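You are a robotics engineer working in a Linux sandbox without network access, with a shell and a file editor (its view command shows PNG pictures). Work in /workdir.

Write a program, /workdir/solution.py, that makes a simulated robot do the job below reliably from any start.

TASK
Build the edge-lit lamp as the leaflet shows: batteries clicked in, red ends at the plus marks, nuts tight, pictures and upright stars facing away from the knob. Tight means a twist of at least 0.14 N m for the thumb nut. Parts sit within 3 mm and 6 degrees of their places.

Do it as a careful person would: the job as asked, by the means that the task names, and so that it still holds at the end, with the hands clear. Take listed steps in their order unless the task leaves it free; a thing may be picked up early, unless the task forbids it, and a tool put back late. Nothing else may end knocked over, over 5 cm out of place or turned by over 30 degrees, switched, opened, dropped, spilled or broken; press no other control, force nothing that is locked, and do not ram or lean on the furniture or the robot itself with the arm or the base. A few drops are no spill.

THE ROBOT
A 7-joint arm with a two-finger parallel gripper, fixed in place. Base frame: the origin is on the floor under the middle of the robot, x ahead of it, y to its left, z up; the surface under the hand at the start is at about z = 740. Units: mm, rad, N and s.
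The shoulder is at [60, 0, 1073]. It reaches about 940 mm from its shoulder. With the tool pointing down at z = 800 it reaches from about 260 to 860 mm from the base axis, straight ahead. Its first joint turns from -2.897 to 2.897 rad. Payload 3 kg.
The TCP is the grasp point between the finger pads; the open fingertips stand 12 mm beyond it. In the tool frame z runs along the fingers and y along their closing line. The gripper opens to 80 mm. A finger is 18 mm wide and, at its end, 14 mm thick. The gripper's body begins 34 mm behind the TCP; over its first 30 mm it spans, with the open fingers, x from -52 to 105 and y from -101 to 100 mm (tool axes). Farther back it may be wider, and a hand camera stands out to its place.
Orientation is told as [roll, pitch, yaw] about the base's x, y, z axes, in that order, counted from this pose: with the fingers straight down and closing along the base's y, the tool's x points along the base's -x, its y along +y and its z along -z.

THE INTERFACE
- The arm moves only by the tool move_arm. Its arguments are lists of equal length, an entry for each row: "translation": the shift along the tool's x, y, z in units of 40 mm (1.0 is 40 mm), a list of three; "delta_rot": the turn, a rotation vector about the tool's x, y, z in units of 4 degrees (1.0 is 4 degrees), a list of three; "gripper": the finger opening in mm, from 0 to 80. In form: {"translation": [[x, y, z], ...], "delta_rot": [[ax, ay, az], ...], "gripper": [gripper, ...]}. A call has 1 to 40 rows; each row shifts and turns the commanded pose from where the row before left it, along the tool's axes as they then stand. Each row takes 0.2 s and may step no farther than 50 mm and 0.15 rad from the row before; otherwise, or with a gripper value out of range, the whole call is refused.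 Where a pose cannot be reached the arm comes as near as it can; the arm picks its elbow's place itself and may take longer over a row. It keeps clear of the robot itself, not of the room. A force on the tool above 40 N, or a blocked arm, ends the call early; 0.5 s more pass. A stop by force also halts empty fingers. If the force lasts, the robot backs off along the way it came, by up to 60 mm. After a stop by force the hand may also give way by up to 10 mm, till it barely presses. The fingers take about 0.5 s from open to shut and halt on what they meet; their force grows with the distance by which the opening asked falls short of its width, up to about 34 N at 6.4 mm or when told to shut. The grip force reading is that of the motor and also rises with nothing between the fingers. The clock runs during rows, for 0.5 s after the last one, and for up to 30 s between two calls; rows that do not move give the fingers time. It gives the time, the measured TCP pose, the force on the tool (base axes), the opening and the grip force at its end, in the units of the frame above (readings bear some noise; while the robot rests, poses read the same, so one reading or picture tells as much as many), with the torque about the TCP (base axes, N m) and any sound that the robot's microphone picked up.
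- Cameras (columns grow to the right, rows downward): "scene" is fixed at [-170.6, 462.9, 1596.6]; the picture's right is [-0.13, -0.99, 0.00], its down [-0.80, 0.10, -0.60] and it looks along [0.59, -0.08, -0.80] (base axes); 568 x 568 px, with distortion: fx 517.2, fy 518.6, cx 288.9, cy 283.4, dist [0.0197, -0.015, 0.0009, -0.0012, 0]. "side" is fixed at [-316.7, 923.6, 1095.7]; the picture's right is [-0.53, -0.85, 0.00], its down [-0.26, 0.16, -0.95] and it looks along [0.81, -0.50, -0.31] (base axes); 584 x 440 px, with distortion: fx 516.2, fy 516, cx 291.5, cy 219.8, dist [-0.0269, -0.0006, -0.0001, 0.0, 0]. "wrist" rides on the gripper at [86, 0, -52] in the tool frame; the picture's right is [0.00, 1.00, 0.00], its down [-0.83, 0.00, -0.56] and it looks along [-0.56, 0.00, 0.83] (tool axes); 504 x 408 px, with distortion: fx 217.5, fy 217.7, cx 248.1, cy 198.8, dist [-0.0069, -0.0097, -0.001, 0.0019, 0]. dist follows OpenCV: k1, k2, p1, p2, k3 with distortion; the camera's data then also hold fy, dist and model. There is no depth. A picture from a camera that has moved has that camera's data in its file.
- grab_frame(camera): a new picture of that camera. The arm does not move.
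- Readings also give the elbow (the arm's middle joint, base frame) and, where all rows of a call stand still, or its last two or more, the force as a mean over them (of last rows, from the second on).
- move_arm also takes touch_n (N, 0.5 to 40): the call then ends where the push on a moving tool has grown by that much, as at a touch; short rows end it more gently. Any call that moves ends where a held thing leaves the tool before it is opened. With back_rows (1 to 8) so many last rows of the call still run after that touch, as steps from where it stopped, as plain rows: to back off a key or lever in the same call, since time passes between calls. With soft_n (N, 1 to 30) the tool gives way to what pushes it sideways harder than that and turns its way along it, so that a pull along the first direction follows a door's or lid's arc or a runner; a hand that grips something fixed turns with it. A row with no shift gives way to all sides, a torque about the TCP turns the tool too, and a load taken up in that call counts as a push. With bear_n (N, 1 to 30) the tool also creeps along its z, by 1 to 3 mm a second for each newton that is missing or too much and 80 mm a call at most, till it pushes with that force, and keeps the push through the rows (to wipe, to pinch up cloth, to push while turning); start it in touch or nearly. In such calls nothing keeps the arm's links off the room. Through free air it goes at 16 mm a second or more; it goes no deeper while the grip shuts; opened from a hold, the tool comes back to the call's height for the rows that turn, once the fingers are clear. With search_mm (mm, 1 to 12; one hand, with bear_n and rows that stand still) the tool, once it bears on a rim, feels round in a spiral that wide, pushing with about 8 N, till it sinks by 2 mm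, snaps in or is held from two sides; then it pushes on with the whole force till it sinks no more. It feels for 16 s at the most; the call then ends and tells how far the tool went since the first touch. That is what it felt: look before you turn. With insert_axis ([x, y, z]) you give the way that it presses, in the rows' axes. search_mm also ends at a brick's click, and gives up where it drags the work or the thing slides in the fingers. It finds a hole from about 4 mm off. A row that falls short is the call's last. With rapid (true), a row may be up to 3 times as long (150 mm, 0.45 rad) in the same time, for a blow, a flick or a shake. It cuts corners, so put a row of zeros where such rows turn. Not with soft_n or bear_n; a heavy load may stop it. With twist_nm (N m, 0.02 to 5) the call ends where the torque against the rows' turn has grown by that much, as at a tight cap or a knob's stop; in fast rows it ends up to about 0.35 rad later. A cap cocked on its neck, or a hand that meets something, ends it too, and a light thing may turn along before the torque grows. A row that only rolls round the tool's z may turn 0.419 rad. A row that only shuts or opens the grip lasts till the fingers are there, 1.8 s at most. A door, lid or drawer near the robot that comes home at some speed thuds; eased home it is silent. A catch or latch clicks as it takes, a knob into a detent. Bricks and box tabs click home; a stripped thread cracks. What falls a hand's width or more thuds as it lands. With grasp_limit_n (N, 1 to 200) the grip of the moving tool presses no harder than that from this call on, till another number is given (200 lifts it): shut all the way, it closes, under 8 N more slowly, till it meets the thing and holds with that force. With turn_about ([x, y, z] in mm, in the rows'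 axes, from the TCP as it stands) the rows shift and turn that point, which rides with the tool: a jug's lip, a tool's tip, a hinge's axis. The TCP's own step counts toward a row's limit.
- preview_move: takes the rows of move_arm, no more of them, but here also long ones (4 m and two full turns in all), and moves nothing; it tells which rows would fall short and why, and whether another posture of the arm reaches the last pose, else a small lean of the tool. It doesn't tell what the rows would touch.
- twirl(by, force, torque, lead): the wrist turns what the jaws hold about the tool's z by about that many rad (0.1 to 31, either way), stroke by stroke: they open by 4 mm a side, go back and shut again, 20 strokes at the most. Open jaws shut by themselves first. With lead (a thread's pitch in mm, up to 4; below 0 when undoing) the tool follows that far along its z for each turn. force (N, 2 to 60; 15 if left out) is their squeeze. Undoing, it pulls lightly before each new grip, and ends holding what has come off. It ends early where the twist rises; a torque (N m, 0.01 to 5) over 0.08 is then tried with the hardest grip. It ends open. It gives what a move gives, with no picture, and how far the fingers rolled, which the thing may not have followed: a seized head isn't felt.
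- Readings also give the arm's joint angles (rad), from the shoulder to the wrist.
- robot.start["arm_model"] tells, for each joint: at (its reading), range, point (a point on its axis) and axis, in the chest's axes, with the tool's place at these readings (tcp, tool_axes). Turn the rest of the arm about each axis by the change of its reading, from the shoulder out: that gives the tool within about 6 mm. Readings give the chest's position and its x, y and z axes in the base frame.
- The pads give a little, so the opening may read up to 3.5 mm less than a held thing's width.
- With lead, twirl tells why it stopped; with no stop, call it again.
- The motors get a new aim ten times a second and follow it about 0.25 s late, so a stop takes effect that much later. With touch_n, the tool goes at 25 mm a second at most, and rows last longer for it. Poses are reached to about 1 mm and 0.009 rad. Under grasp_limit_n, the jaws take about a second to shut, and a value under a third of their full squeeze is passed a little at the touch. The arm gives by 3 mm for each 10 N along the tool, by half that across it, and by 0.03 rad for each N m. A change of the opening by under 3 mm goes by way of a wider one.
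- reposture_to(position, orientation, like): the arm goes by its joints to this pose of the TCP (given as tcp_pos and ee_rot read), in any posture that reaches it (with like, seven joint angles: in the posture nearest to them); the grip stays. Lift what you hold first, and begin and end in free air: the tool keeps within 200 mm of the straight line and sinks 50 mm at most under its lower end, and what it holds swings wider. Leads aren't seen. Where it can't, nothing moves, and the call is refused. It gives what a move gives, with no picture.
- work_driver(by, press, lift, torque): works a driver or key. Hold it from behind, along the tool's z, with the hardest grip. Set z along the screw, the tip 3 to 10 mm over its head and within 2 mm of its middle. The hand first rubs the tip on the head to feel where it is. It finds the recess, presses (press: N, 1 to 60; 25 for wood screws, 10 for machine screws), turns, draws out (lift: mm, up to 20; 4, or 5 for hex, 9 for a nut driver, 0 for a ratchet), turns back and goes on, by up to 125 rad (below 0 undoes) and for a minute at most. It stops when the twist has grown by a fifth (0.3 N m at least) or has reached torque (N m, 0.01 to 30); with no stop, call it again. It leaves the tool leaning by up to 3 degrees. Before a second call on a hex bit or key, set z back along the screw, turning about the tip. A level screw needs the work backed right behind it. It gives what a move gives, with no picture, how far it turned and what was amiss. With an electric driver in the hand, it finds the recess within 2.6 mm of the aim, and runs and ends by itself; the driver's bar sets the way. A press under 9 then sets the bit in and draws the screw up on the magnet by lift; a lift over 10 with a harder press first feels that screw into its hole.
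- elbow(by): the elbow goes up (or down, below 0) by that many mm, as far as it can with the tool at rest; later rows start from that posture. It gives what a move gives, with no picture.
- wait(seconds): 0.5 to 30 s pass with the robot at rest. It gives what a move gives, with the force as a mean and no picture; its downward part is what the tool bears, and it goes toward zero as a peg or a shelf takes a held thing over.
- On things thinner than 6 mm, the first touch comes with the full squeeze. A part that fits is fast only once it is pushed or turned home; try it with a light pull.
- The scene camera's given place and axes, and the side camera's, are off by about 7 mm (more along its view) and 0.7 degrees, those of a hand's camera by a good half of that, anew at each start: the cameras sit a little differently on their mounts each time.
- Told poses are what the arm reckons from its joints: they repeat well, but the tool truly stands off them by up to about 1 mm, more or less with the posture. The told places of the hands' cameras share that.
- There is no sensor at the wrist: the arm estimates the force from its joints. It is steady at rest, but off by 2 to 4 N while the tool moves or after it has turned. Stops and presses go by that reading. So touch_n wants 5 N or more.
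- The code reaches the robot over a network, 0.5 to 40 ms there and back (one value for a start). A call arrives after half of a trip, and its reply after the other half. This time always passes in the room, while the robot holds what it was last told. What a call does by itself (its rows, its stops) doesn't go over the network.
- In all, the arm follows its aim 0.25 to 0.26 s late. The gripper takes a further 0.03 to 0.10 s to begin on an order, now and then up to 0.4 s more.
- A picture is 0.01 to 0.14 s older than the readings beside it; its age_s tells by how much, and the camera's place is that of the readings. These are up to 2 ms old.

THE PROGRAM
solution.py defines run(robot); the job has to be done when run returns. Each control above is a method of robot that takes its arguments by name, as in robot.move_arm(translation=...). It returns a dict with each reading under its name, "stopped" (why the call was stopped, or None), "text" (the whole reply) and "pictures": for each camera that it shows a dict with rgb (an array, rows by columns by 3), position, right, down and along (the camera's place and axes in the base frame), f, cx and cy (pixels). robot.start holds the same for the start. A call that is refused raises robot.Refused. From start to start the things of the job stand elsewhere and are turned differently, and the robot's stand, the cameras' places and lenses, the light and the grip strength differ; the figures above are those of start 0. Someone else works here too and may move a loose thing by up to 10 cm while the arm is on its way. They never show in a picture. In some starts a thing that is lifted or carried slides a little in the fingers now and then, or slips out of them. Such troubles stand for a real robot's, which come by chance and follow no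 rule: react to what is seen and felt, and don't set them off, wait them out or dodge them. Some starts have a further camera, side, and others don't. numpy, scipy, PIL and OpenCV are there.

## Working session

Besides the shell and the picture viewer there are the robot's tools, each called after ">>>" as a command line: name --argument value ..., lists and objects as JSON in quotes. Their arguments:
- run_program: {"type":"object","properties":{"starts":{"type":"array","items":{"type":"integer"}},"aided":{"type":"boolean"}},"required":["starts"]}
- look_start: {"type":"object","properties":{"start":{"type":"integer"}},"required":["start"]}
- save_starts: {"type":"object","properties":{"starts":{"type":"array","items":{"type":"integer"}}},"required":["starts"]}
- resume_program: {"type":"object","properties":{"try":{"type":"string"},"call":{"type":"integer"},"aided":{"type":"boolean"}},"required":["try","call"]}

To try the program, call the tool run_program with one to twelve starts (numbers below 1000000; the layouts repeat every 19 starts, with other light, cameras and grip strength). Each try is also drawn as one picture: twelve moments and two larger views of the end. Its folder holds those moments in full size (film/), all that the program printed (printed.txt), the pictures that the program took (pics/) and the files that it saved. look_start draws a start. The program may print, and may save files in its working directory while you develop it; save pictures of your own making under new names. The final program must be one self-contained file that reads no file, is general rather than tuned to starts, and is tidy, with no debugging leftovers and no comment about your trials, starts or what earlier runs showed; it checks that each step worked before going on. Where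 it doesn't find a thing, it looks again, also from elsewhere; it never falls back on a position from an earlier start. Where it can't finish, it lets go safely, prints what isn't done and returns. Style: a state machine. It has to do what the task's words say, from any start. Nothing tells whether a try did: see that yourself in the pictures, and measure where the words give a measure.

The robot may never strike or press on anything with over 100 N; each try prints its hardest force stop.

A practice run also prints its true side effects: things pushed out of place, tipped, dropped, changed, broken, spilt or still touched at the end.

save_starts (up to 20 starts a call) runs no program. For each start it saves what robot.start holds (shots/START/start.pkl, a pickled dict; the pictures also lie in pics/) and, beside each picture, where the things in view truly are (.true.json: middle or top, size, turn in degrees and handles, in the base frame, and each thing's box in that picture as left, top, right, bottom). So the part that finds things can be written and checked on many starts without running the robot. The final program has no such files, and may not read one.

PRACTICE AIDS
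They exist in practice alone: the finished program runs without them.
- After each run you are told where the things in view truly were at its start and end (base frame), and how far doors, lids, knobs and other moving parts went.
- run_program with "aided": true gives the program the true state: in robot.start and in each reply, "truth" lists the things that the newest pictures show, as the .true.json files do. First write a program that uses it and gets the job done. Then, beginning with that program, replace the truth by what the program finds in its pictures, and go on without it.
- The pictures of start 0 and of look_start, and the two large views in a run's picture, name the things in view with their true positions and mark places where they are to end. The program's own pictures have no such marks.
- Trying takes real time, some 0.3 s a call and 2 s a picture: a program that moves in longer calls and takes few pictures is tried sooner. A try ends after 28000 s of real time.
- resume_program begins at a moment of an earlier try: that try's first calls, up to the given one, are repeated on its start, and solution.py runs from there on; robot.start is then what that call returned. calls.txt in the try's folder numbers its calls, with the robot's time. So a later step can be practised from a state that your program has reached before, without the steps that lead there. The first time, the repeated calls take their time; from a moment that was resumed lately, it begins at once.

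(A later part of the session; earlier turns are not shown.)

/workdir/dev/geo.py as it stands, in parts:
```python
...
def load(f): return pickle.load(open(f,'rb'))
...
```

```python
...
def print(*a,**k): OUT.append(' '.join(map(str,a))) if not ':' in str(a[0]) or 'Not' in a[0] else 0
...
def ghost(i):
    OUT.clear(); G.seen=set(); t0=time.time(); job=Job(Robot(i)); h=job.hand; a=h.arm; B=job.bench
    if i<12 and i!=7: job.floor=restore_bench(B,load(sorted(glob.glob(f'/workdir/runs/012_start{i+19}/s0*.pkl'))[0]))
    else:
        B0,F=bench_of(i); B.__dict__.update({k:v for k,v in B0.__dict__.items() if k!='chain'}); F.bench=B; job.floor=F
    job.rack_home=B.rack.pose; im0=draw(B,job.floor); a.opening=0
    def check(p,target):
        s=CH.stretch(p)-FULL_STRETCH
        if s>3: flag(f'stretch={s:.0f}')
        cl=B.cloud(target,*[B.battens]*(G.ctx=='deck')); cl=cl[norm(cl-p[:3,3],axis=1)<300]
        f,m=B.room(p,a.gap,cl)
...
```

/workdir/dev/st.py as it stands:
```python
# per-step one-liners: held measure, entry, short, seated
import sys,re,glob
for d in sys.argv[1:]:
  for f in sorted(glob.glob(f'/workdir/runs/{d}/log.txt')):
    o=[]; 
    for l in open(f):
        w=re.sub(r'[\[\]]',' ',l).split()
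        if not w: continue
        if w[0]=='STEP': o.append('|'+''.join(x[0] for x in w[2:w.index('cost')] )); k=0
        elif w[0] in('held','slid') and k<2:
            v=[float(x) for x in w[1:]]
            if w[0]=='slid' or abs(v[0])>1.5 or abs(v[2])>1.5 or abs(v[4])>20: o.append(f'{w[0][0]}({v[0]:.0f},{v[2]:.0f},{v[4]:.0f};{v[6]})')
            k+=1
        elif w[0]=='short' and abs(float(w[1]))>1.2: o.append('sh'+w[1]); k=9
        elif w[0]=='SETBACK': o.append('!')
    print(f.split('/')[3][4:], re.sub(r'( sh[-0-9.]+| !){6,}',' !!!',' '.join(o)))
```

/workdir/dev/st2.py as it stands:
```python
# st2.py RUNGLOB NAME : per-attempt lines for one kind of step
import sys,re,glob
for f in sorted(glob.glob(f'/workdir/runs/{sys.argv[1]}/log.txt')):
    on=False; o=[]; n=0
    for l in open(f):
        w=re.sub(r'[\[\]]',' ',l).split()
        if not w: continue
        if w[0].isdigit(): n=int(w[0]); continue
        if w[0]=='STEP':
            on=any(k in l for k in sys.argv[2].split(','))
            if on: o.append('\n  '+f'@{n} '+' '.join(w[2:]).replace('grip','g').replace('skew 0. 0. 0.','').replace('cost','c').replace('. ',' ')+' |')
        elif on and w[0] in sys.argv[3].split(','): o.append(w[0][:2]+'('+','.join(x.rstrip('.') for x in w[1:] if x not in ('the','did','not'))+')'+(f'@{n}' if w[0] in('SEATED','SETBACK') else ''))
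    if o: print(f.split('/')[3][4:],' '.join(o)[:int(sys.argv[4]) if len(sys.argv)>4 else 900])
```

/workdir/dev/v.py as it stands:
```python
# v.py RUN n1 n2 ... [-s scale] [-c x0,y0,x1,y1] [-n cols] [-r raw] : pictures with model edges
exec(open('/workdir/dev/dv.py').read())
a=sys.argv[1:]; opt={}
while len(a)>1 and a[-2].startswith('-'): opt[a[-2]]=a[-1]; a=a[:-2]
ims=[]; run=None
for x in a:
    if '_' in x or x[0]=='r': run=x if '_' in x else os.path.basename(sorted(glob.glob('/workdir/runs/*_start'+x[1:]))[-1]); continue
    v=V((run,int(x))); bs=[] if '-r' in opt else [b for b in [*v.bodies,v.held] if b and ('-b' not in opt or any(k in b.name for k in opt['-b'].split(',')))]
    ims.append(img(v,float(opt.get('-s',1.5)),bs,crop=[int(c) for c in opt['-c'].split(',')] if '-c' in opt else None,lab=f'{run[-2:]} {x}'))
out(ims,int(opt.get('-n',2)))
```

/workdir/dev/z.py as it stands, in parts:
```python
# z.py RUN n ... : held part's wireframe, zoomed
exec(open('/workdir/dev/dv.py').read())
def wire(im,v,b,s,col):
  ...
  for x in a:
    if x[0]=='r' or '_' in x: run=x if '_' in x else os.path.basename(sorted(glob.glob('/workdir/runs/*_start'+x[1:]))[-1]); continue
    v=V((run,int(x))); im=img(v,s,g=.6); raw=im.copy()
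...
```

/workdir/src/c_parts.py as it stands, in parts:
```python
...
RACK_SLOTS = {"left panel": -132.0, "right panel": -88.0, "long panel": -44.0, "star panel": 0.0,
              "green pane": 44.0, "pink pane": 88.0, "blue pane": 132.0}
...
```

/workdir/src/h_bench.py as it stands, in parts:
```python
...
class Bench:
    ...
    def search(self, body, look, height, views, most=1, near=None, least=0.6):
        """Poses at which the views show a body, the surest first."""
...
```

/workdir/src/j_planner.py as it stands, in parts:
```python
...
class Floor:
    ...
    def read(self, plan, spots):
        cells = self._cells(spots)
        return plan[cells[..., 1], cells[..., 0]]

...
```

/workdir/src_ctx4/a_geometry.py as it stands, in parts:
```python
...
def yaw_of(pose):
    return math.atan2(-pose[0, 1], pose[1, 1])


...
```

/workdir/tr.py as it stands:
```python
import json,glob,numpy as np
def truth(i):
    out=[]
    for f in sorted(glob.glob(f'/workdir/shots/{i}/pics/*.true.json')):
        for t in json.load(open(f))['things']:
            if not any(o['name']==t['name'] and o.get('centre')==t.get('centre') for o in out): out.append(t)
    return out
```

```bash
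cd /workdir; cat > dev/raw.sh <<'E'
#!/bin/bash
# raw.sh START FROM TO [RUN]: every call, short
d=$(ls -d /workdir/runs/${4:-*}_start$1 | tail -1)
awk -v a=$2 -v b=$3 '{ if ($1 ~ /^[0-9]+$/) n=$1; if (n>=a && n<=b) print }' $d/log.txt | grep -v 'STATE\|^  state\|RAW\|^found' | sed "s/, /,/g; s/{}//; s/  */ /g; s/the force on the tool changed by as much.*/TOUCH/; s/'//g; s/{grasp_limit_n: 200.0}/GRIP/; s/ T\[[^]]*\]//; s/: /:/g; s/ t[0-9.]* / /; s/move/m/; s/{touch_n:/{/; s/stopped in row/@/" | cut -c1-150
E
chmod +x dev/raw.sh; dev/raw.sh 40 97 110; dev/raw.sh 40 133 149; echo; dev/raw.sh 43 44 49; dev/raw.sh 43 118 122; echo; dev/raw.sh 42 56 66
```

```text
 97 picture
 seen green bar [ 0.7 0.4 -0.8 0.1 -0.6 -2.4] 0.99
 98 m 5 [119.7,637.4,781.6] [-0.003,-0.002,2.298] F[1.6,-4.8,19.4] g28.1/0.0 
 99 m 7 {8.0} [119.7,637.3,759.3] [-0.002,-0.002,2.298] F[-1.7,0.7,-2.8] g28.1/0.0 
 100 m 2 GRIP [119.7,637.3,759.2] [-0.002,-0.002,2.298] F[-2.7,1.4,-2.9] g13.2/36.4 
 101 m 5 [119.4,637.4,794.5] [-0.002,-0.002,2.296] F[-2.8,0.0,-4.0] g13.2/35.5 
 102 m 2 [119.2,637.2,840.3] [-0.002,-0.002,2.298] F[-1.8,2.7,-5.2] g13.2/35.5 
 103 repo 0 [483.9,495.1,840.5] [0.098,0.002,-0.749] F[-1.6,5.6,-18.2] g13.2/35.7 
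 104 m 6 [484.1,495.5,786.2] [0.098,0.002,-0.757] F[-2.8,4.2,-21.6] g13.2/36.0 
 105 picture
 seen base [ 0.2 0.1 0.3 -0.2 0.2 -0.3] 0.89
 held [-0.4 0. -0.3 1.6 -6. 3.7] 0.96
 106 m 40 [484.6,493.9,775.0] [0.107,0.033,-0.742] F[-1.1,8.0,-16.9] g13.2/35.9 
 107 m 18 [484.5,494.6,773.1] [0.1,0.002,-0.75] F[-2.4,4.4,-16.2] g13.2/36.0 
 entered [-0.9 0.1 -0.4 1.6 -3.6 -1.1]
 108 m 3 {8.0} [484.4,494.5,773.1] [0.1,0.004,-0.75] F[-0.6,1.0,0.2] g13.2/35.7 @ 3:TOUCH
 short 2.7
 109 m 3 {8.0} [484.2,494.6,773.1] [0.1,0.004,-0.75] F[0.2,-2.8,3.1] g13.2/35.9 @ 3:TOUCH
 short 2.7
SETBACK the green bar did not go in
 110 m 2 [484.1,494.2,788.7] [0.099,0.005,-0.75] F[-0.1,0.4,1.2] g13.2/35.7 
 133 m 4 {8.0} [483.3,495.0,777.2] [0.101,0.012,-0.751] F[1.0,0.2,1.5] g12.7/35.8 @ 4:TOUCH
 short 4.1
SETBACK the green bar did not go in
 134 m 2 [483.3,495.2,793.2] [0.103,0.011,-0.752] F[1.6,0.0,-1.6] g12.7/35.9 
 135 m 2 [483.1,494.5,842.0] [0.101,0.011,-0.752] F[-0.1,0.6,-1.8] g12.7/35.8 
 136 repo 0 [213.8,624.4,842.3] [0.028,0.016,1.538] F[-0.5,-1.7,10.7] g0.0/26.8 stopped:the held thing left the tool; the commanded pose is now the me
SETBACK the green bar slipped out of the fingers
 137 m 2 GRIP [218.7,622.1,842.5] [0.024,0.017,1.527] F[1.9,-4.3,10.8] g11.9/0.2 
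 138 m 3 [218.7,622.4,872.2] [0.024,0.016,1.527] F[1.2,-3.1,11.1] g11.9/0.0 
 139 repo 0 [122.4,674.0,968.7] [-0.002,0.301,1.476] F[1.7,-1.1,10.8] g11.9/0.0 
 140 m 2 [122.9,674.0,968.3] [0.0,0.302,1.476] F[1.6,-2.3,11.7] g11.9/0.0 
 141 picture
STEP 2 green bar cost 0.8 grip [ 0. 0. 20.] [ 0. 0. -1.] -1.0 skew [0. 0. 0.]
 142 repo 0 [228.4,619.7,813.5] [0.002,0.002,1.492] F[3.7,-4.9,11.7] g11.9/0.0 
 143 m 2 [228.2,619.2,804.5] [0.0,0.003,1.492] F[1.5,-4.3,11.5] g11.9/0.0 
 144 picture
 seen green bar [ 0.3 1. -0.8 0. -0.2 0.8] 0.97
 145 m 5 [227.3,619.9,780.6] [0.0,0.003,1.492] F[1.9,-3.8,13.6] g28.1/0.0 
 146 m 7 {8.0} [227.8,619.8,759.3] [0.0,0.003,1.492] F[-0.8,0.9,-2.9] g28.1/0.1 
 147 m 2 GRIP [227.8,619.7,759.2] [0.0,0.003,1.492] F[-0.5,1.5,-2.7] g13.2/35.7 
 148 m 5 [227.2,619.8,794.2] [0.0,0.003,1.492] F[-0.2,1.9,-2.7] g0.0/27.7 
SETBACK the green bar slipped out of the fingers
 149 m 2 GRIP [227.2,619.9,794.2] [0.0,0.003,1.492] F[-0.8,1.3,-3.3] g11.9/0.1 

 44 picture
 seen pink bar [-0.1 1.9 -0.2 -1.9 -0.6 2.6] 0.98
 45 m 5 [346.1,468.7,780.7] [-0.002,0.003,0.659] F[0.0,0.2,1.3] g27.9/0.0 
 46 m 7 {8.0} [346.0,468.7,759.8] [-0.002,0.003,0.659] F[-0.7,2.1,-0.4] g27.9/0.1 
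 47 m 2 GRIP [346.0,468.6,759.8] [-0.002,0.003,0.659] F[-0.8,1.8,-0.3] g13.3/35.7 
 48 m 5 [346.2,468.8,794.9] [-0.002,0.001,0.659] F[0.0,1.2,-1.8] g0.0/27.9 
SETBACK the pink bar slipped out of the fingers
 49 m 2 GRIP [346.2,468.7,794.7] [-0.002,0.003,0.659] F[-0.3,1.0,-2.0] g11.9/0.1 
 118 m 5 [262.6,565.3,780.6] [-0.003,0.002,2.428] F[0.3,-4.7,-3.8] g28.2/0.0 
 119 m 7 {8.0} [262.7,565.9,758.6] [-0.003,0.002,2.43] F[0.4,0.1,0.7] g28.2/0.1 
 120 m 2 GRIP [262.7,565.9,758.5] [-0.003,0.002,2.428] F[-0.1,0.4,1.1] g13.3/35.9 
 121 m 5 [263.0,565.1,794.0] [-0.003,0.002,2.428] F[0.2,-0.3,0.3] g2.4/0.1 
SETBACK the green bar slipped out of the fingers
 122 m 2 GRIP [263.0,565.1,794.1] [-0.003,0.002,2.428] F[0.3,0.0,0.6] g13.9/0.1 

 56 m 6 [395.9,537.2,786.2] [-0.099,-0.002,2.396] F[1.7,-1.1,-0.8] g13.2/29.3 
 57 picture
 seen base [ 0.2 0.2 -0. 0.1 0.9 -0.5] 0.96
 held [-0.6 0.3 0.3 -1. -1.6 -2.9] 0.99
 58 m 40 [395.9,539.1,775.0] [-0.094,0.031,2.403] F[0.7,-0.8,-1.8] g13.2/28.7 
 59 m 18 [395.9,537.9,773.3] [-0.103,0.005,2.384] F[1.4,0.1,-1.1] g13.2/29.4 
 entered [-0.6 -0.3 0.6 2. 4.1 4.3]
 60 m 3 {8.0} [395.8,538.3,771.1] [-0.107,-0.002,2.386] F[-0.3,0.0,5.9] g13.2/28.8 
 short -0.5
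 61 m 2 GRIP [396.2,538.5,771.9] [-0.108,-0.002,2.386] F[0.0,2.3,2.6] g16.8/1.1 
 62 m 3 [393.7,534.4,798.1] [-0.099,0.003,2.386] F[-1.5,-1.0,-1.3] g16.2/0.0 
 63 m 1 [393.7,535.3,814.8] [-0.099,0.003,2.386] F[-0.7,0.2,-1.2] g16.2/0.2 
 64 repo 0 [431.2,587.7,939.4] [0.0,0.297,1.007] F[0.9,0.3,-3.2] g16.2/0.0 
 65 m 2 [431.3,587.8,939.4] [0.0,0.297,1.009] F[0.9,0.4,-3.3] g16.2/0.1 
 66 picture
 seen base [-0.1 -2.5 0.1 0.1 -0. -1.7] 0.97
 SEATED blue bar [-0.1 2.2 -2.2 -6. 3.1 0.9] 0.38
```

```bash
cd /workdir; python - <<'E'
import glob,re
for f in sorted(glob.glob('runs/01[0-9]*/log.txt')):
    o=[];k=0;prev='';st=''
    for l in open(f):
        w=l.split()
        if not w: continue
        if w[0]=='STEP': k+=1; name=' '.join(w[2:w.index('cost')])
        if w[0]=='STATE': st=w[1]
        if w[0]=='SETBACK' and ('slip' in l or 'not gripped' in l): o.append(f'pick{k} {name} {st} '+' '.join(prev.split()[:3])+' g'+prev.split(' g')[-1][:9].strip())
        if w[0].isdigit() and 'picture' not in l: prev=l
    if o: print(f[5:16],k,'picks',o)
E
python dev/st.py '016*' | cut -c1-330
```

```text
011_start9/ 15 picks ['pick15 green pane  311 t738.0 move g0.0/22.6']
016_start40 9 picks ['pick4 green bar PARK 136 t253.5 repo g0.0/26.8', 'pick5 green bar PICK 148 t269.0 move g0.0/27.7']
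016_start41 7 picks ['pick2 battery PARK PICK 48 t75.3 move g0.0/0.1']
016_start42 19 picks ['pick15 nut PICK 356 t1058.3 move g0.0/22.4']
016_start43 9 picks ['pick2 pink bar PARK PICK 48 t74.8 move g0.0/27.9', 'pick6 green bar PICK 121 t194.0 move g2.4/0.1']
start38 |pb |bb |gb |b |b |b h(-2,-0,-1;0.64) s(-4,0,-13;0.62) !!! |b h(2,-0,-3;0.79) s(2,-1,-19;0.75) |lp |lp |rp s(-0,1,16;0.69) |sp |d |n s(-2,1,-35;0.85) |n |n |n |bp |pp sh-2.6 |gp sh-2.8
start39 |nP |bP |pbP |bP |pb |bb |gb |b ! |b |b |lp |lp |rp |sp |d |n |n |n s(-0,0,-12;0.85) |nP |n s(0,-0,-6;0.69) |bp sh1.4 |pp sh-1.8 ! ! !
start40 |bbP |pb |bb |gb !!! |gb ! |gb ! |gb ! |gb ! |gb !
start41 |nP |bP ! |bP |bP |pb ! ! ! |bbP ! |bb h(2,0,-2;0.68) s(2,0,-4;0.68) !!!
start42 |pb |bb |gb |b s(1,-1,3;0.42) |b ! |b |lp |lp |rp sh1.7 |sp |d |n |n s(-0,-0,26;0.75) |n s(0,0,0;0.0) |n ! |n |bp |pp sh-3.7 |gp !!!
start43 |nP |pbP ! |pbP ! |pb |bb |gb ! |gb ! ! ! |gb ! ! ! ! |gb !
start44 |pb |bb |gb |b s(-0,0,-0;0.83) |b |b |lp s(1,-8,-124;0.4) |lp |rp |sp |d |n |n |n |nP |n |bp |pp sh-1.7 ! ! !
start46 |pbP |pb |bb |gb |b |b |b |lp |lp |rp s(-1,-1,4;0.72) |sp |d ! ! ! |d ! ! ! |d ! ! !
start47 |pb s(0,-2,-14;0.78) |bb |gb |b s(0,0,45;0.7) |b |b |lp s(-6,-2,258;0.55) !!! |lp s(-2,-2,110;0.71) !!! |lp s(-1,-3,133;0.69) !!!
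start48 |nP |bP |pbP |pb |bb |gb |b s(0,-1,-21;0.4) |b |b |lp s(0,-1,4;0.75) |lp |rp |sp |d s(-0,-0,-4;0.64) |n |n |n |nP |n |bp |pp sh-2.5 ! ! !
start50 ! !!!
start51 ! !!!
```

```bash
cd /workdir; dev/raw.sh 42 66 73; python dev/v.py r42 66 69 r41 193 229 241 249 -s 1.5 -b bar -n 2
```

```text
 66 picture
 seen base [-0.1 -2.5 0.1 0.1 -0. -1.7] 0.97
 SEATED blue bar [-0.1 2.2 -2.2 -6. 3.1 0.9] 0.38
 67 repo 0 [401.9,545.6,830.1] [0.0,-0.002,-2.326] F[0.0,-0.4,0.0] g16.2/0.1 
 68 m 2 [401.5,545.7,829.7] [0.0,-0.002,-2.326] F[-0.5,-0.7,0.2] g16.2/0.0 
 69 picture
 seen base [ 0.2 -0.2 0.2 0.5 0.6 0.5] 0.95
 70 m 5 [401.8,545.6,799.3] [0.0,-0.002,-2.326] F[-1.0,0.4,0.7] g0.0/21.6 
 71 m 14 {22} [404.4,548.8,783.0] [0.0,0.009,-2.327] F[4.4,2.9,11.4] g0.0/21.4 
 72 m 3 [401.5,545.5,804.8] [0.0,-0.002,-2.326] F[-0.1,-1.2,-1.6] g0.0/21.7 
 PROUD blue bar 2.0061802815763485
STEP 2 green bar cost 0.8 grip [ 0. 0. 20.] [ 0. 0. -1.] -1.0 skew [0. 0. 0.]
 73 m 1 [401.5,545.3,832.0] [0.0,-0.002,-2.326] F[-0.1,-0.4,-2.1] g0.0/21.6 Traceback (most recent call last):
  File "/workdir/dev/v.py", line 8, in <module>
    v=V((run,int(x))); bs=[] if '-r' in opt else [b for b in [*v.bodies,v.held] if b and ('-b' not in opt or any(k in b.name for k in opt['-b'].split(',')))]
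  File "<string>", line 10, in V
  File "/workdir/dev/geo.py", line 2, in load
    def load(f): return pickle.load(open(f,'rb'))
                                    ~~~~^^^^^^^^
FileNotFoundError: [Errno 2] No such file or directory: '/workdir/runs/016_start41/v0193.pkl'
```

```bash
cd /workdir; python dev/st2.py '016*' 'battery' held,slid,short,SETBACK 3000 | grep -v PARK | cut -c1-330 | sed 's/battery c//' | head -42; grep -B1 "short" runs/016_start38/log.txt | grep "touch_n': 24" | sed 's/, /,/g' | cut -c1-200
```

```text
start38 
  @86  1.5 g 0 0 5 0 0 -1 -1.0  | he(-0.2,0.1,-0.2,-0.1,-2.4,0.2,0.95) sh(0.2,snap) 
  @105  0.0 g 0 0 5 0 0 -1 -1.0  | he(-0.3,0.1,-0.4,-0.2,-4.3,0.6,1.0) sh(0.4,snap) 
  @124  4.4 g 0 0 6 -0.2 0 -0.98 1.0 skew -0.1 0 -0.6 | he(-2.5,0.1,-0.3,-0.1,-0.6,-0,0.64) sl(-4,0,0.5,-0,-12.6,-0.1,0.62) sh(2.0,None) SE(battery,go,in)@137 he(1,0,0.2,0,-1.4,0.3,0.45) sl(-1.3,0,1.4,-0.1,-75.1,-0.3,0.7) sh(3.0,None) SE(battery,go,in)@147 he(0.6,0.1,0.3,-0,-0.9,0.6,0.71) sl(-1.5,0,0.6,-0,-115.6,0.1,0.7
  @165  4.7 g 0 0 6 -0.2 0 -0.98 1.0 skew -0.1 0 -0.6 | he(1.7,0,-0.2,-0,-2.6,0.4,0.79) sl(2.2,0.1,-0.9,-0.1,-19.2,0.5,0.75) he(0.2,0,-0.2,0,-1.4,0.5,0.5) sl(0.4,0.1,-0.4,-0,-2.6,0.5,0.5) sh(0.1,snap)
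start39 
  @159  1.5 g 0 0 5 0 0 -1 -1.0  | he(0.5,0.1,-0.1,-0.1,-2.1,-0.3,0.86) sh(0.6,snap) SE(a,move,was,stopped,in,row,2:,force,on,tool,passed,its,limit,at,40,N,(the,readings,are,from,after,stop);,commanded,pose,is,now,measured,one)@184 
  @203  0.0 g 0 0 5 0 0 -1 -1.0  | he(0.2,0,-0.3,-0,-3.1,-0.5,0.86) sh(-0.1,snap) 
  @223  1.9 g 0 0 5 0 0 -1 -1.0  | he(-0,0.1,0.1,-0.2,-1,-0.8,1.0) sh(0.4,snap)
start41 
start42 
  @93  1.9 g 0 0 5 0 0 -1 1.0  | he(-0,0.1,-0.1,-0.1,-3.5,-0.4,0.38) sl(1.3,0.1,-1,-0.1,2.9,-0.4,0.42) sh(-0.1,snap) 
  @112  1.6 g 0 0 6 -0.2 0 -0.98 -1.0  | he(0.2,0.2,-0.4,-0.3,-1.9,-0.3,0.93) sh(0.3,snap) SE(battery,can't,be,reached)@131 
  @161  1.5 g 0 0 5 0 0 -1 -1.0  | he(0.3,0.2,-0.1,-0.2,-3.2,0.6,1.0) sh(0.6,snap)
start44 
  @99  1.5 g 0 0 5 0 0 -1 1.0  | he(0,0.1,0.1,-0.1,0.3,0.6,0.83) sl(-0.1,0.1,0.2,-0.1,-0.5,0.6,0.83) sh(0.0,snap) 
  @124  0.0 g 0 0 5 0 0 -1 -1.0  | he(-0,0.1,-0.3,-0.1,-3.6,0.2,1.0) sh(0.2,snap) 
  @144  1.8 g 0 0 5 0 0 -1 1.0  | he(0.3,0,0,-0.1,1.7,0.4,0.89) sh(0.3,snap)
start46 
  @114  1.5 g 0 0 5 0 0 -1 -1.0  | he(0.1,-0,0,0.1,-2,0,0.91) sh(0.6,snap) 
  @133  0.0 g 0 0 5 0 0 -1 -1.0  | he(0.2,-0,-0,0.1,-2.9,-0.2,1.0) sh(0.3,snap) 
  @152  1.5 g 0 0 5 0 0 -1 -1.0  | he(0.2,-0.1,-0.3,0.2,-5.3,-1.3,0.93) sh(0.1,snap)
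start47 
  @99  1.5 g 0 0 5 0 0 -1 1.0  | he(0.2,0.1,-0.2,-0.1,0.7,0.6,0.74) sl(0.5,0.1,0.2,-0.1,44.8,0.5,0.7) sh(0.3,snap) 
  @118  0.0 g 0 0 5 0 0 -1 -1.0  | he(-0.2,0.1,-0.1,-0.1,-2.6,0.2,1.0) sh(0.5,snap) 
  @137  1.5 g 0 0 5 0 0 -1 -1.0  | he(-0.1,0.1,0.1,-0.1,-2.2,0.4,0.96) sh(0.6,snap)
start48 
  @144  1.5 g 0 0 5 0 0 -1 1.0  | he(-0.2,0.1,-0.3,-0.2,1.2,0.7,0.38) sl(0.4,0.1,-1.1,-0.1,-20.8,0.5,0.4) sh(-0.2,snap) 
  @163  0.4 g 0 0 5 0 0 -1 -1.0  | he(-0.1,0.1,-0.3,-0.2,-3.6,1.1,1.0) sh(0.2,snap) 
  @182  2.4 g 0 0 6 0.2 0 -0.98 -1.0  | he(0.4,0.1,-0.3,-0.1,-3.7,0.5,0.9) sh(0.6,snap)
  99 t174.8 move 10 {'touch_n': 24} [521.7,542.4,766.8] [0.002,0.002,-0.752] F[-1.5,-2.6,7.7] T[-0.05,0.1,0.08] g12.5/40.1 heard: snap
  118 t201.8 move 10 {'touch_n': 24} [562.5,502.7,767.6] [-0.002,0.003,-0.749] F[-3.5,-2.6,8.2] T[-0.08,-0.11,0.11] g12.5/39.7 heard: snap
  137 t230.4 move 10 {'touch_n': 24} [606.7,460.5,770.0] [-0.004,-0.194,2.393] F[-2.6,-3.3,9.4] T[-0.06,-0.19,-0.03] g13.0/40.2 
  147 t245.2 move 10 {'touch_n': 24} [605.2,461.5,771.4] [-0.004,-0.192,2.389] F[-4.3,-4.1,13.4] T[0.03,-0.05,-0.08] g12.7/40.6 
  157 t260.1 move 10 {'touch_n': 24} [603.8,462.7,771.3] [-0.005,-0.195,2.396] F[-3.2,-3.5,12.1] T[-0.14,0.02,0.04] g12.7/40.2 
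  181 t297.6 move 10 {'touch_n': 24} [599.2,466.2,768.7] [-0.002,-0.195,2.395] F[-7.0,-3.6,8.9] T[-0.05,-0.3,0.09] g12.5/40.5 heard: snap
```

```bash
cd /workdir; dev/raw.sh 39 171 188; grep -n "passed its limit" runs/016_start44/log.txt | cut -c1-60; dev/raw.sh 44 112 126; grep -h "SEATED\|PROUD" runs/016_start{38,39,42,44,46,47,48}/log.txt | sed 's/  */ /g; s/\[.*\]//' | awk '{k=$1" "$2" "($3~/^[a-z]/?$3:""); v[k]=v[k]" "substr($NF,1,4)} END{for(k in v) print k, v[k]}' | sort | cut -c1-260
```

```text
 171 m 2 [527.9,575.1,780.3] [0.004,-0.002,-0.927] F[0.0,0.6,2.6] g12.9/29.7 
 172 m 10 {24} [527.5,575.8,767.7] [0.004,0.0,-0.927] F[-2.8,-4.2,8.0] g12.9/29.8 heard:snap
 short 0.6 snap
 173 m 2 GRIP [527.0,575.5,767.3] [0.002,0.0,-0.927] F[-0.9,-2.3,-0.7] g18.2/1.0 
 174 m 4 [527.4,575.0,793.3] [0.004,0.0,-0.929] F[0.8,-1.2,-1.0] g17.9/0.0 
 175 m 1 [527.6,575.3,814.8] [0.003,0.0,-0.927] F[-0.2,-1.2,-2.1] g17.9/0.0 
 176 repo 0 [531.0,509.0,945.0] [-0.002,0.099,0.826] F[-1.2,0.8,-4.2] g17.9/0.2 
 177 m 2 [530.9,509.1,944.7] [-0.002,0.099,0.826] F[-1.4,0.9,-4.3] g17.9/0.0 
 178 picture
 seen base [ 0.6 -2.9 -0.1 -0.2 0.3 11.9] 0.94
 SEATED battery [-0.3 -0.1 0.8 -0.1 4.8 -0.3] 0.93
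 179 repo 0 [508.4,487.3,829.8] [0.0,-0.002,0.651] F[1.4,0.1,-3.5] g17.9/0.0 
 180 m 2 [508.4,487.3,830.0] [0.0,-0.002,0.651] F[1.4,0.2,-3.3] g17.9/0.0 
 181 picture
 seen base [-0.3 -0. 0.1 0. -0.2 0.1] 0.94
 182 m 5 [507.8,487.0,799.4] [0.0,-0.002,0.651] F[0.4,1.1,-3.7] g0.0/23.7 
 183 m 14 {22} [508.4,488.3,781.5] [0.0,-0.005,0.651] F[-1.7,-4.8,11.1] g0.0/23.9 
 184 m 3 [507.3,487.6,781.1] [0.0,0.0,0.651] F[-1.0,-3.2,0.1] g0.0/0.0 stops so far:1,the hardest at 40 N | @ 2:the force on the tool passed its limit
SETBACK a m was @ 2:the force on the tool passed its limit at 40 N (the readings are from after the stop); the commanded pose is now the measured one
 185 m 2 GRIP [507.3,487.6,781.1] [0.0,0.0,0.651] F[-1.2,-3.1,0.4] g12.0/0.1 stops so far:1,the hardest at 40 N
 186 m 3 [507.3,487.6,811.6] [0.0,0.0,0.651] F[-0.7,-0.7,0.3] g12.0/0.1 stops so far:1,the hardest at 40 N
 187 m 1 [507.2,487.6,814.9] [0.0,0.0,0.651] F[-0.6,-0.6,-0.2] g12.0/0.1 stops so far:1,the hardest at 40 N
 188 repo 0 [528.0,507.2,945.8] [-0.002,0.098,0.824] F[0.4,-1.7,0.2] g12.0/0.1 stops so far:1,the hardest at 40 N
531:   RAW {'stopped': 'the force on the tool passed its lim
532:  324 t978.1 twir 0 {'by': 31, 'force': 60, 'torque': 0.
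 112 m 10 {24} [159.1,728.7,767.4] [-0.004,-0.002,2.655] F[-1.0,-1.8,5.9] g12.6/42.5 heard:snap
 short 0.0 snap
 113 m 2 GRIP [158.9,728.4,767.3] [0.002,-0.002,2.655] F[-0.7,-1.8,-3.5] g17.8/0.7 
 114 m 3 [159.1,728.5,794.0] [0.0,-0.002,2.655] F[-0.2,-0.3,-3.8] g17.6/0.1 
 115 m 1 [158.9,727.3,814.4] [0.0,-0.002,2.655] F[0.3,1.0,-1.6] g17.6/0.0 
 116 repo 0 [195.1,702.7,939.4] [0.002,0.3,1.381] F[0.0,-0.6,-3.1] g17.6/0.1 
 117 m 2 [195.0,702.6,939.1] [0.002,0.301,1.383] F[0.1,-0.1,-2.8] g17.6/0.0 
 118 picture
 seen base [ 0.5 -1.2 -0.1 0.3 0.2 10.2] 0.98
 SEATED battery [-0.1 -0.1 1.3 0. 1.3 0.2] 0.84
 119 repo 0 [169.4,627.4,830.3] [0.002,-0.002,-2.044] F[1.7,0.3,-3.0] g17.6/0.0 
 120 m 2 [169.5,627.3,830.0] [0.002,-0.002,-2.046] F[2.0,0.1,-2.4] g17.6/0.1 
 121 picture
 seen base [ 0.2 -0.1 0. -0.1 0. -0.1] 0.9
 122 m 5 [169.6,627.4,799.0] [0.0,-0.002,-2.046] F[0.8,-0.7,-1.4] g0.0/33.7 
 123 m 14 {22} [170.3,629.0,780.9] [0.0,0.005,-2.045] F[-0.1,0.3,11.0] g0.0/33.2 
 124 m 3 [169.9,627.5,805.6] [0.002,-0.002,-2.046] F[0.0,0.5,-1.7] g0.0/33.4 
 PROUD green bar -0.19891040876416355
STEP 4 battery cost 0.0 grip [0. 0. 5.] [ 0. 0. -1.] -1.0 skew [0. 0. 0.]
 125 m 1 [169.3,627.0,814.0] [0.002,-0.002,-2.046] F[-0.8,-1.5,-2.7] g0.0/32.7 
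 126 repo 0 [52.4,579.5,813.4] [-0.003,0.0,-1.887] F[-1.0,1.2,-0.4] g0.0/33.4 
PROUD blue bar  2.00
PROUD blue pane  -5.1 -6.0 -5.8 -5.7
PROUD green bar  0.00 -0.1 0.39
PROUD pink bar  0.20
SEATED battery   0.87 0.93 1.0 0.93 1.0 0.85 0.92 0.9 0.93 0.84 0.92 0.86 0.93 1.0 0.92 0.98 1.0 0.91 0.95 0.93 0.81
SEATED blue bar  0.98 0.97 0.38 0.83 0.92 0.87 0.97
SEATED blue pane  0.99 1.0 0.36 0.0 1.0 0.01 0.0 0.99 0.33 0.0 1.0 0.4 0.0
SEATED deck   1.0 1.0 0.94 1.0 0.99
SEATED green bar  1.0 0.99 0.97 1.0 0.99 0.98 1.0
SEATED green pane  1.0 0.96
SEATED left panel  0.98 0.75 0.7 0.96 0.96 0.99 0.97
SEATED long panel  0.97 1.0 0.97 0.98 1.0 0.99
SEATED nut   0.53 0.53 0.59 0.56 0.64 0.45 0.53 0.61 0.39 0.66 0.56 0.62 0.45 0.61 0.56 0.65 0.39 0.61 0.56 0.56 0.48 0.58 0.55 0.56 0.59 0.58 0.62 0.7 0.55 0.65 0.67 0.63 0.62 0.59 0.59 0.65 0.45 0.47 0.53 0.5 0.45 0.56 0.59 0.48 0.56 0.59 0.62 0.5 0.44 0.59 
SEATED pink bar  1.0 0.87 0.95 1.0 0.9 0.84 0.86
SEATED pink pane  1.0 0.63 0.92 1.0 0.13 0.72 0.5
SEATED right panel  1.0 0.95 0.98 1.0 0.96 0.98
SEATED star panel  0.85 0.91 0.99 0.93 0.94 0.78
```

```bash
cd /workdir; python dev/st2.py '016*' ' pane ' held,sheet,entered,short,SEATED,PROUD,SETBACK 3000 | sed 's/SE(nut,[^ ]* //g' | cut -c1-520; dev/raw.sh 44 322 326
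```

```text
start38 
  @390 blue pane c 1.3 g 0 0 142 0.3 0 -0.96 -1.0  | he(0.3,-0,0.1,-0.6,-10.1,3.8,0.97) sh(0.0,0.0,0.0,0) en(0.5,0.1,0.5,-2.1,-0.1,-1.4) sh(0.3) SE(blue,pane,-0.7,0.6,-0.8,0.6,-9.1,-1.2,0.99)@410 
  @410 pink pane c 0.6 g 21 0 109 -0.3 0 -0.96 -1.0  | he(0.2,0.1,0.1,3,-1.4,6.5,0.72) sh(-1.0,0.0,0.01,0) en(-0.5,-0.4,0,2,-3.8,4.9) sh(-2.6) SE(pink,pane,-0.1,0.1,-0.4,40,7.9,-0.2,1.0)@430 
  @430 green pane c 2.5 g 49 0 51 -0.81 0 -0.58 -0.6  | he(-0.2,0.1,-0.1,0.9,0.5,4.1,1.0) sh(0.0,0.0,0.0,0) en(0.7,-0.4,0.8,-0.4,2,-0.9) sh(-2.8) SE(pink,pane,0.3,0.6,1.1,-37.3,-9.5,1.5,0.63)@450 SE(green,pane,-0.2,-0.8,1.2,25.1,14.3,1.7,1.0)@450
start39 
  @449 blue pane c 0.7 g 0 0 142 0.61 -0 -0.79 0.8  | he(0.2,0.1,0.1,3.1,0.5,-1,0.9) sh(0.0,0.0,0.0,0) en(-2.1,-0.1,-1.6,1.9,3.5,0.5) sh(1.4) SE(blue,pane,-0.2,0.1,0.1,2.8,-3.1,3.4,1.0)@469 
  @469 pink pane c 2.4 g -48 0 60 0.81 -0 -0.58 0.6  | he(0.3,0.1,0.1,0.9,-0.1,-2.1,0.46) sh(0.0,0.0,0.12,6) he(-0.4,0,0.2,0.2,-2.6,-0.5,0.4) sh(0.0,0.0,-0.09,10) he(-0.2,0.1,0.1,0.9,-1,-2.1,0.51) sh(0.0,0.0,0.0,0) en(0.4,0.2,0.9,-1.4,4.3,1.8) sh(-1.8) SE(blue,pane,0.7,0.7,-2,-18.2,-24.7,-2.9,0.36)@493 SE(pink,pane,-0.3,0.3,-5.4,25.1,4.4,0.8,0.92)@493 PR(blue,pane,-5.1920422212028825) SE(blue,pane,is,in,its,place)@499 SE(blue,pane,0,0,0,0,0,0,0.0)@504 SE(no,blue,pane,was,found)@529 SE(no,blue,pane,was,found)@556
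start42 
  @384 blue pane c 0.0 g 0 0 142 0 0 -1 -1.0  | he(-0.6,0.3,0.1,-0.8,-4,0,0.8) sh(1.0,-1.5,0.01,0) en(0.7,0.1,0.9,-2.8,-6,0.2) sh(0.7) SE(blue,pane,0.1,1.6,0.6,-17.9,-8.9,-1.1,1.0)@404 
  @404 pink pane c 0.6 g 21 0 109 -0.3 0 -0.96 -1.0  | he(-0.1,0,0.1,2.9,-0.1,-2.2,0.74) sh(-1.0,0.0,0.01,0) en(0.4,0.4,0.7,-0.9,0.3,-1) sh(-3.7) SE(pink,pane,0.2,-0.5,-1,20.5,1,-2.1,1.0)@424 
  @424 green pane c 2.7 g -50 0 74 0.81 -0 -0.58 0.6  | he(-1.1,0,-0,8,-2.9,-3.3,0.82) sh(0.0,0.0,-0.12,2) en(13.1,2.6,-8.3,-10.7,6,-9.5) sh(30.6) sh(30.8) SE(green,pane,go,in)@440 he(-2.2,0.2,0.1,-8.1,-3.1,4,0.76) sh(1.0,0.0,-0.16,2) he(-1.7,-0.1,0.1,-1.7,-2.2,0.4,0.81) sh(3.0,0.0,-0.16,5) en(9.8,2,-3.8,-0.3,7.6,-5.1) sh(24.8) sh(24.9) SE(green,pane,go,in)@455 he(-0.6,0.1,0,9.2,-0.1,-3.1,0.84) sh(0.0,3.0,-0.08,14) he(0.9,0.2,0.1,8.3,3.8,-2,1.0) sh(0.0,0.0,-0.01,0) en(1.7,-0.2,0.7,-0.8,0.5,6.7) sh(-0.9) SE(blue,pan
start44 
  @370 blue pane c 1.7 g -34 0 144 0.75 -0 -0.66 0.7  | he(0.4,0.1,0,-5.1,1.2,-3.2,0.55) sh(0.0,0.0,-0.01,0) en(0.1,0.1,-0.1,-0.2,1.2,-0.5) sh(0.7) SE(blue,pane,-0.4,0.8,-0.6,4.8,4.3,-1.3,0.99)@390 
  @390 pink pane c 3.1 g -48 0 60 0.75 -0 -0.66 0.7  | he(-0.2,-0.1,0.1,4.7,-6.8,4.6,0.84) sh(0.0,0.0,-0.06,4) en(0.3,0.1,0.1,1.5,4.8,2.7) sh(-1.7) SE(blue,pane,0.6,0.8,1.7,-24,-31.6,-3.1,0.33)@410 SE(pink,pane,0,-0.1,-5.2,33.9,16.2,2.7,0.72)@410 PR(blue,pane,-5.898910790233913) SE(blue,pane,is,in,its,place)@416 SE(blue,pane,0,-0,0,0,0,0,0.0)@421 SE(no,blue,pane,was,found)@446 SE(no,blue,pane,was,found)@473
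start48 
  @415 blue pane c 1.7 g -34 0 144 0.81 -0 -0.58 0.6  | he(0.4,0,-0.1,-2.4,1.8,2.7,0.87) sh(0.0,0.0,-0.02,0) en(-0.5,-0.1,1.1,1.2,2.8,0.8) sh(1.0) SE(blue,pane,-0.4,0.4,0.1,26.5,0.4,-1.1,1.0)@435 
  @435 pink pane c 3.0 g -48 0 60 0.75 -0 -0.66 0.7  | he(-0,0.2,0.1,-0.3,-0.8,2.8,0.83) sh(0.0,0.0,0.04,3) en(0.3,0,1.2,-5,0.7,-0.5) sh(-2.5) SE(blue,pane,0.6,0.7,0.7,-29.5,-20.1,-1.7,0.4)@455 SE(pink,pane,-0.3,-0.1,-8.5,11.7,24.3,1.2,0.5)@455 PR(blue,pane,-5.700762546268265) SE(blue,pane,is,in,its,place)@461 SE(blue,pane,0,0,0,0,0,0,0.0)@466 SE(no,blue,pane,was,found)@491 SE(no,blue,pane,was,found)@518
 322 m 2 {8.0} [239.3,538.1,810.3] [0.0,0.0,-0.496] F[0.8,0.0,0.8] g19.7/43.0 @ 2:TOUCH
 short 0.7
 323 twir 0 {by:31,force:60,torque:0.19,lead:0.8} [239.1,535.9,809.2] [-0.003,0.013,-1.215] F[0.7,-0.6,0.8] g31.7/0.0 fingers rolled:16.406 | strokes:
 324 twir 0 {by:31,force:60,torque:0.19,lead:0.8} [240.3,534.7,809.4] [0.002,0.026,-1.222] F[0.3,0.9,1.2] g26.9/0.1 stops so far:1,the hardest at 40 N
 325 twir 0 {by:31,force:60,torque:0.19,lead:0.8} [241.0,533.2,808.7] [0.033,0.014,0.286] F[1.6,0.5,1.5] g31.7/0.0 stops so far:1,the hardest at 40 N 
 326 m 2 GRIP [241.0,533.1,808.7] [0.033,0.014,0.286] F[2.4,0.3,2.1] g19.5/42.4 stops so far:1,the hardest at 40 N
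```

```bash
cd /workdir; for i in 38 39 42 44 48; do echo -n "$i: "; grep "RAW.*rolled\| rolled " runs/016_start$i/log.txt | grep -v twir | python -c "
import sys,re
o=''
for l in sys.stdin:
    if 'RAW' in l:
        s=re.search(r\"'stopped': ([^,]*)\",l).group(1); r=re.search(r\"rolled': ([-0-9.]*)\",l).group(1)
        o+=f' {float(r):.1f}'+('T' if 'asked' in s else '' if s=='None' else '<'+s[1:45]+'>')
    else: o+=' ='+l.split()[1]+' |'
print(o)"; done; grep -A2 "twir" runs/016_start38/log.txt | grep -v RAW | tail -9 | sed 's/, /,/g' | cut -c1-330; python dev/v.py r39 469 493 r42 404 r48 435 455 r38 450 -s 1.0 -b pane -n 3
```

```text
38:  15.9 15.7 6.4T =37.9 | 16.2 15.7 5.4T =37.4 | 17.3 15.7 4.6T =37.5 | 16.4 15.7 5.4T =37.6 |
39:  15.7 15.7 6.4T =37.8 | 16.6 15.7 5.4T =37.7 | 16.4 15.7 5.4T =37.6 | 16.6 15.7 5.4T =37.7 |
42:  19.5 15.7 2.4T =37.6 | 19.2 15.7 2.4T =37.3 | 19.0 15.5 3.2T =37.8 | 19.4 15.5 2.4T =37.3 |
44:  16.6 15.7 5.4T =37.7 | 17.1 15.7 5.0T =37.8 | 16.4 9.4<the force on the tool passed its limit at 40> 11.7T =37.6 | 17.5 15.7 4.5T =37.7 |
48:  16.2 15.7 5.4T =37.4 | 16.6 15.7 5.4T =37.7 | 19.7 15.7 2.4T =37.8 | 20.4 15.7 1.5T =37.6 |
  349 t1077.7 twir 0 {'by': 31,'force': 60,'torque': 0.19,'lead': 0.8} [546.2,335.8,808.3] [0.009,-0.007,0.672] F[1.3,0.8,-0.4] T[-0.04,0.12,0.14] g31.7/0.0 fingers rolled: 4.555 | strokes: 4 | stopped: the twist at the wrist rose to the torque asked for
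  350 t1078.9 move 2 {'grasp_limit_n': 200.0} [546.2,335.8,808.3] [0.009,-0.007,0.672] F[0.2,1.4,-0.6] T[0.01,0.05,0.13] g19.7/40.3 
  351 t1080.2 move 4 {} [546.2,335.9,808.3] [0.012,-0.002,0.376] F[-0.2,-0.5,-0.2] T[-0.15,-0.17,0.48] g19.7/40.1 
--
  370 t1167.6 twir 0 {'by': 31,'force': 60,'torque': 0.19,'lead': 0.8} [397.5,475.7,809.8] [-0.002,0.009,-1.466] F[1.5,-0.7,0.5] T[0.03,0.21,-0.31] g31.9/0.1 fingers rolled: 16.406 | strokes: 6
  371 t1228.6 twir 0 {'by': 31,'force': 60,'torque': 0.19,'lead': 0.8} [397.4,474.4,808.1] [-0.002,0.014,-1.485] F[-0.2,1.6,-0.5] T[0.09,-0.02,-0.21] g31.7/0.0 fingers rolled: 15.708 | strokes: 6
  372 t1263.6 twir 0 {'by': 31,'force': 60,'torque': 0.19,'lead': 0.8} [397.2,473.5,807.4] [0.001,0.001,0.004] F[0.0,1.8,0.8] T[-0.24,-0.14,0.25] g31.4/0.1 fingers rolled: 5.445 | strokes: 4 | stopped: the twist at the wrist rose to the torque asked for
  373 t1264.7 move 2 {'grasp_limit_n': 200.0} [397.2,473.4,807.4] [0.0,0.001,0.004] F[0.8,1.9,1.5] T[-0.25,-0.08,0.28] g19.4/39.9 
  374 t1266.0 move 4 {} [397.3,473.1,807.4] [-0.002,0.002,-0.291] F[-0.2,-1.6,-0.2] T[0.07,-0.17,0.35] g19.9/39.6 
```

View /workdir/pics/a.png

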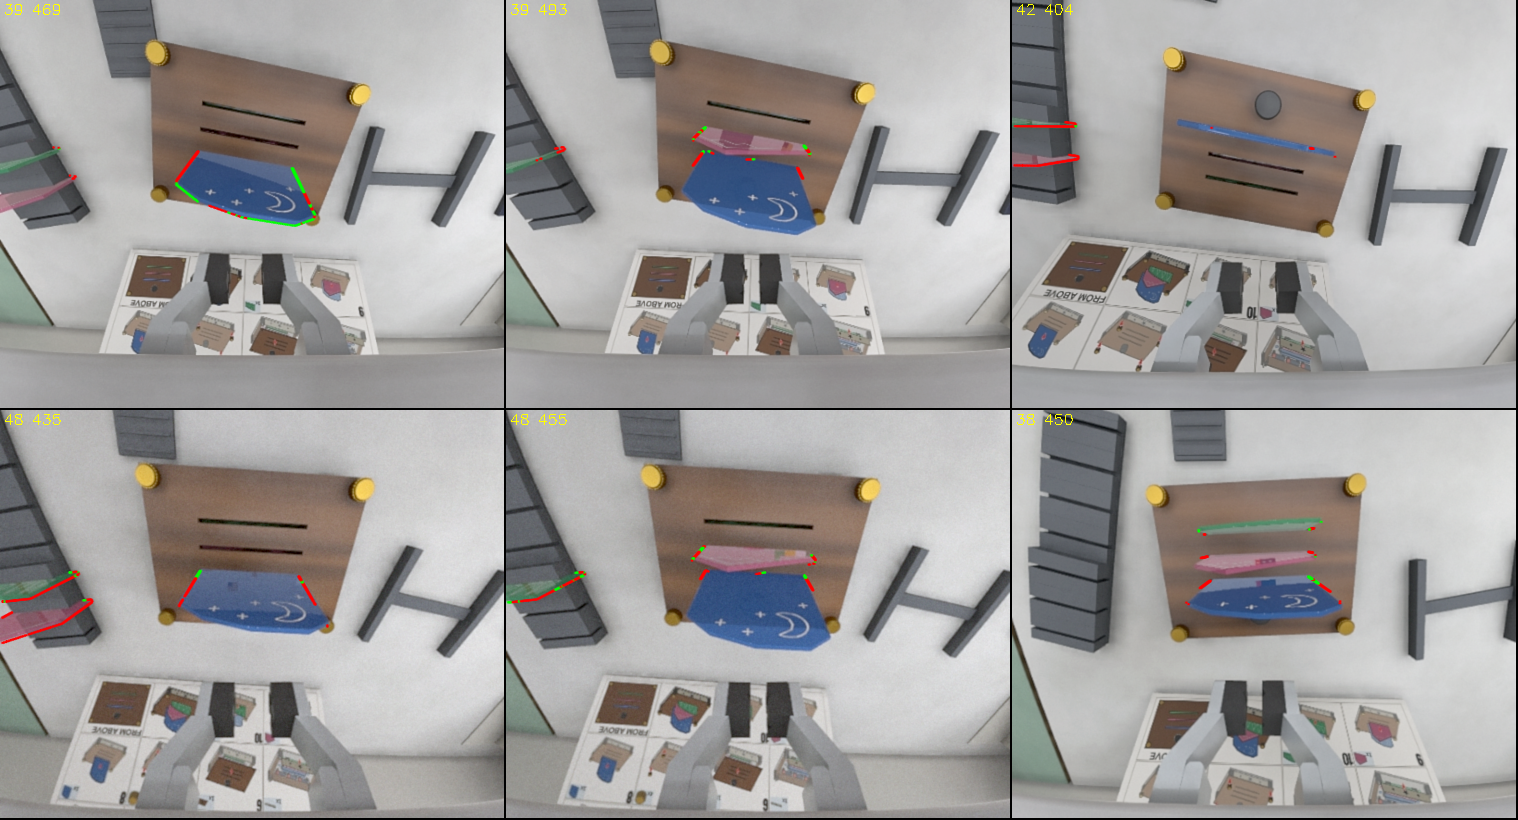

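```bash
cd /workdir; cat > dev/ls.py <<'E'
exec(open('/workdir/dev/dv.py').read())
for a in sys.argv[1:]:
    if a[0]=='r': d=sorted(glob.glob('/workdir/runs/*_start'+a[1:]))[-1]; continue
    f=max(x for x in glob.glob(d+'/s0*.pkl') if int(x[-8:-4])<=int(a)); s=load(f)
    print(f[-8:-4],'base',s['fixed'][0][:3,3].round(),' '.join(f"{n}{p[:3,3].round().astype(int).tolist()}{math.degrees(yaw_of(p)):.0f}" for n,p in s['loose'] if n not in RACK_SLOTS).replace(', ',','))
E
python dev/ls.py r41 26 60 194 238 r42 26 131 161; grep "^found" runs/016_start41/log.txt | cut -c1-60; python dev/st2.py '016_start41' 'battery,nut' seen,SETBACK 1500; ls runs/016_start41 runs/016_start42 | grep v0 | tr -d 'v.pkl' | tr '\n' ' ' | cut -c1-700
```

```text
0025 base [495. 646. 751.] battery[584,489,747]144 battery[200,676,747]-26 battery[598,544,747]-175 deck[294,828,759]-49 nut[370,446,740]-0 nut[325,560,740]-1 nut[282,494,740]0 nut[251,633,740]-1 blue bar[197,548,740]130 pink bar[112,688,740]150 green bar[265,688,740]136
0053 base [495. 646. 751.] battery[584,490,747]145 battery[598,543,747]-172 battery[200,676,747]-26 deck[294,828,759]-49 nut[370,446,740]-0 nut[282,494,740]0 nut[251,633,740]-1 nut[500,366,740]-0 blue bar[757,504,740]9 pink bar[112,688,740]150 green bar[259,680,740]146
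0194 base [427. 572. 751.] battery[200,676,747]-26 deck[294,828,759]-49 nut[370,446,740]-0 nut[282,494,740]0 nut[251,633,740]-1 nut[500,366,740]-0 blue bar[757,504,740]9 green bar[259,680,740]146 battery[230,581,747]-0 battery[135,736,747]-45
0238 base [428. 572. 751.] battery[200,676,747]-26 battery[230,581,747]-0 battery[135,736,747]-45 deck[294,828,759]-49 nut[370,446,740]-0 nut[282,494,740]0 nut[251,633,740]-1 nut[500,366,740]-0 green bar[259,680,740]146 blue bar[172,577,740]130
0025 base [408. 551. 751.] battery[428,216,747]140 battery[539,455,747]-167 battery[477,817,747]-111 deck[230,750,760]-34 nut[137,470,740]2 nut[229,470,740]1 nut[211,554,740]-1 nut[260,379,740]-0 blue bar[73,561,740]135 pink bar[119,672,740]135 green bar[86,621,740]145
0131 base [410. 554. 751.] battery[477,817,747]-111 deck[230,750,760]-34 nut[137,470,740]2 nut[229,470,740]1 nut[211,554,740]-1 nut[260,379,740]-0
0161 base [410. 554. 751.] deck[230,750,760]-34 nut[137,470,740]0 nut[211,554,740]-1 nut[229,470,740]1 nut[259,378,740]-1 battery[355,235,747]173
found [('left panel', [566.0, 259.0, 746.0]), ('right panel'
start41 
  @25 nut PARK c 0.1 g 0 0 15 0 0 -1 -1.0  | se(nut,-1.6,0.1,0.2,-0,0,-38.3,1.0) 
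  @40 battery PARK c 0.1 g 0 0 5 0 0 -1 1.0  | se(battery,-0.6,-1.8,-0.1,0,0.1,-8.1,0.81) SE(battery,slipped,out,of,fingers)@48 
  @53 battery PARK c 0.1 g 0 0 5 0 0 -1 1.0  | se(battery,0.1,-0.6,-0.1,0,0.1,-0.3,0.86) se(base,0.2,0.3,0.1,-0.4,0.2,-0.8,1.0) se(base,-1.5,0.6,-0,-0,-0,-25.1,0.05) se(base,0.3,0.8,0.6,-1.3,0.2,0.3,1.0) se(base,0.7,2.9,-0,-0,-0,8.5,0.04) 
  @94 battery PARK c 0.4 g 0 0 5 0 0 -1 1.0  | se(battery,1,-0.1,-0,0,-0,-1.5,0.78) se(base,-0.2,0.5,0.4,-1.1,-0.4,-0.1,1.0) se(base,1.4,2.1,-0,-0,-0,5.5,0.06) se(base,-0.4,1,0.5,-1,0.1,0,1.0) se(base,0.9,-0.8,0,0,-0,-7,0.08) se(base,-0.6,0.6,0.2,-0.7,-0.4,-0.4,1.0) se(base,9.9,11.9,-0,-0.2,-0.2,115.5,0.83) se(base,-0.6,0.4,0.4,-1.1,-0.3,-0.1,1.0) se(base,5.1,6,-0,-0.2,-0.2,62,1.0) se(base,-0.4,0.7,0.3,-1,-0.2,0,0.99) se(base,3.8,2.9,-0,-0.3,-0.3,33.3,0.99)
0004 0007 0010 0013 0016 0019 0022 0029 0044 0053 0056 0071 0081 0084 0094 0097 0112 0122 0125 0135 0138 0148 0151 0161 0164 0174 0177 0185 0194 0199 0202 0207 0210 0215 0218 0226 0229 0235 0238 0241 0249 0258 0261 0269 0272 0280 0283 0291 0294 0302 0305 0004 0007 0010 0013 0016 0019 0022 0029 0037 0046 0049 0057 0066 0069 0076 0084 0093 0096 0104 0112 0115 0123 0131 0136 0139 0143 0146 0149 0152 0155 0158 0161 0164 0172 0180 0183 0191 0200 0203 0211 0220 0223 0231 0240 0243 0251 0260 0263 0271 0280 0283 0291 0303 0306 0314 0326 0329 0337 0349 0352 0361 0364 0372 0384 0387 0395 0404 0407 0415 0424 0427 0436 0445 0449 0451 0460 0464 0466 0475 0478 0486 0489 0493 0496 0499 0502 0505 0508 0511 
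```

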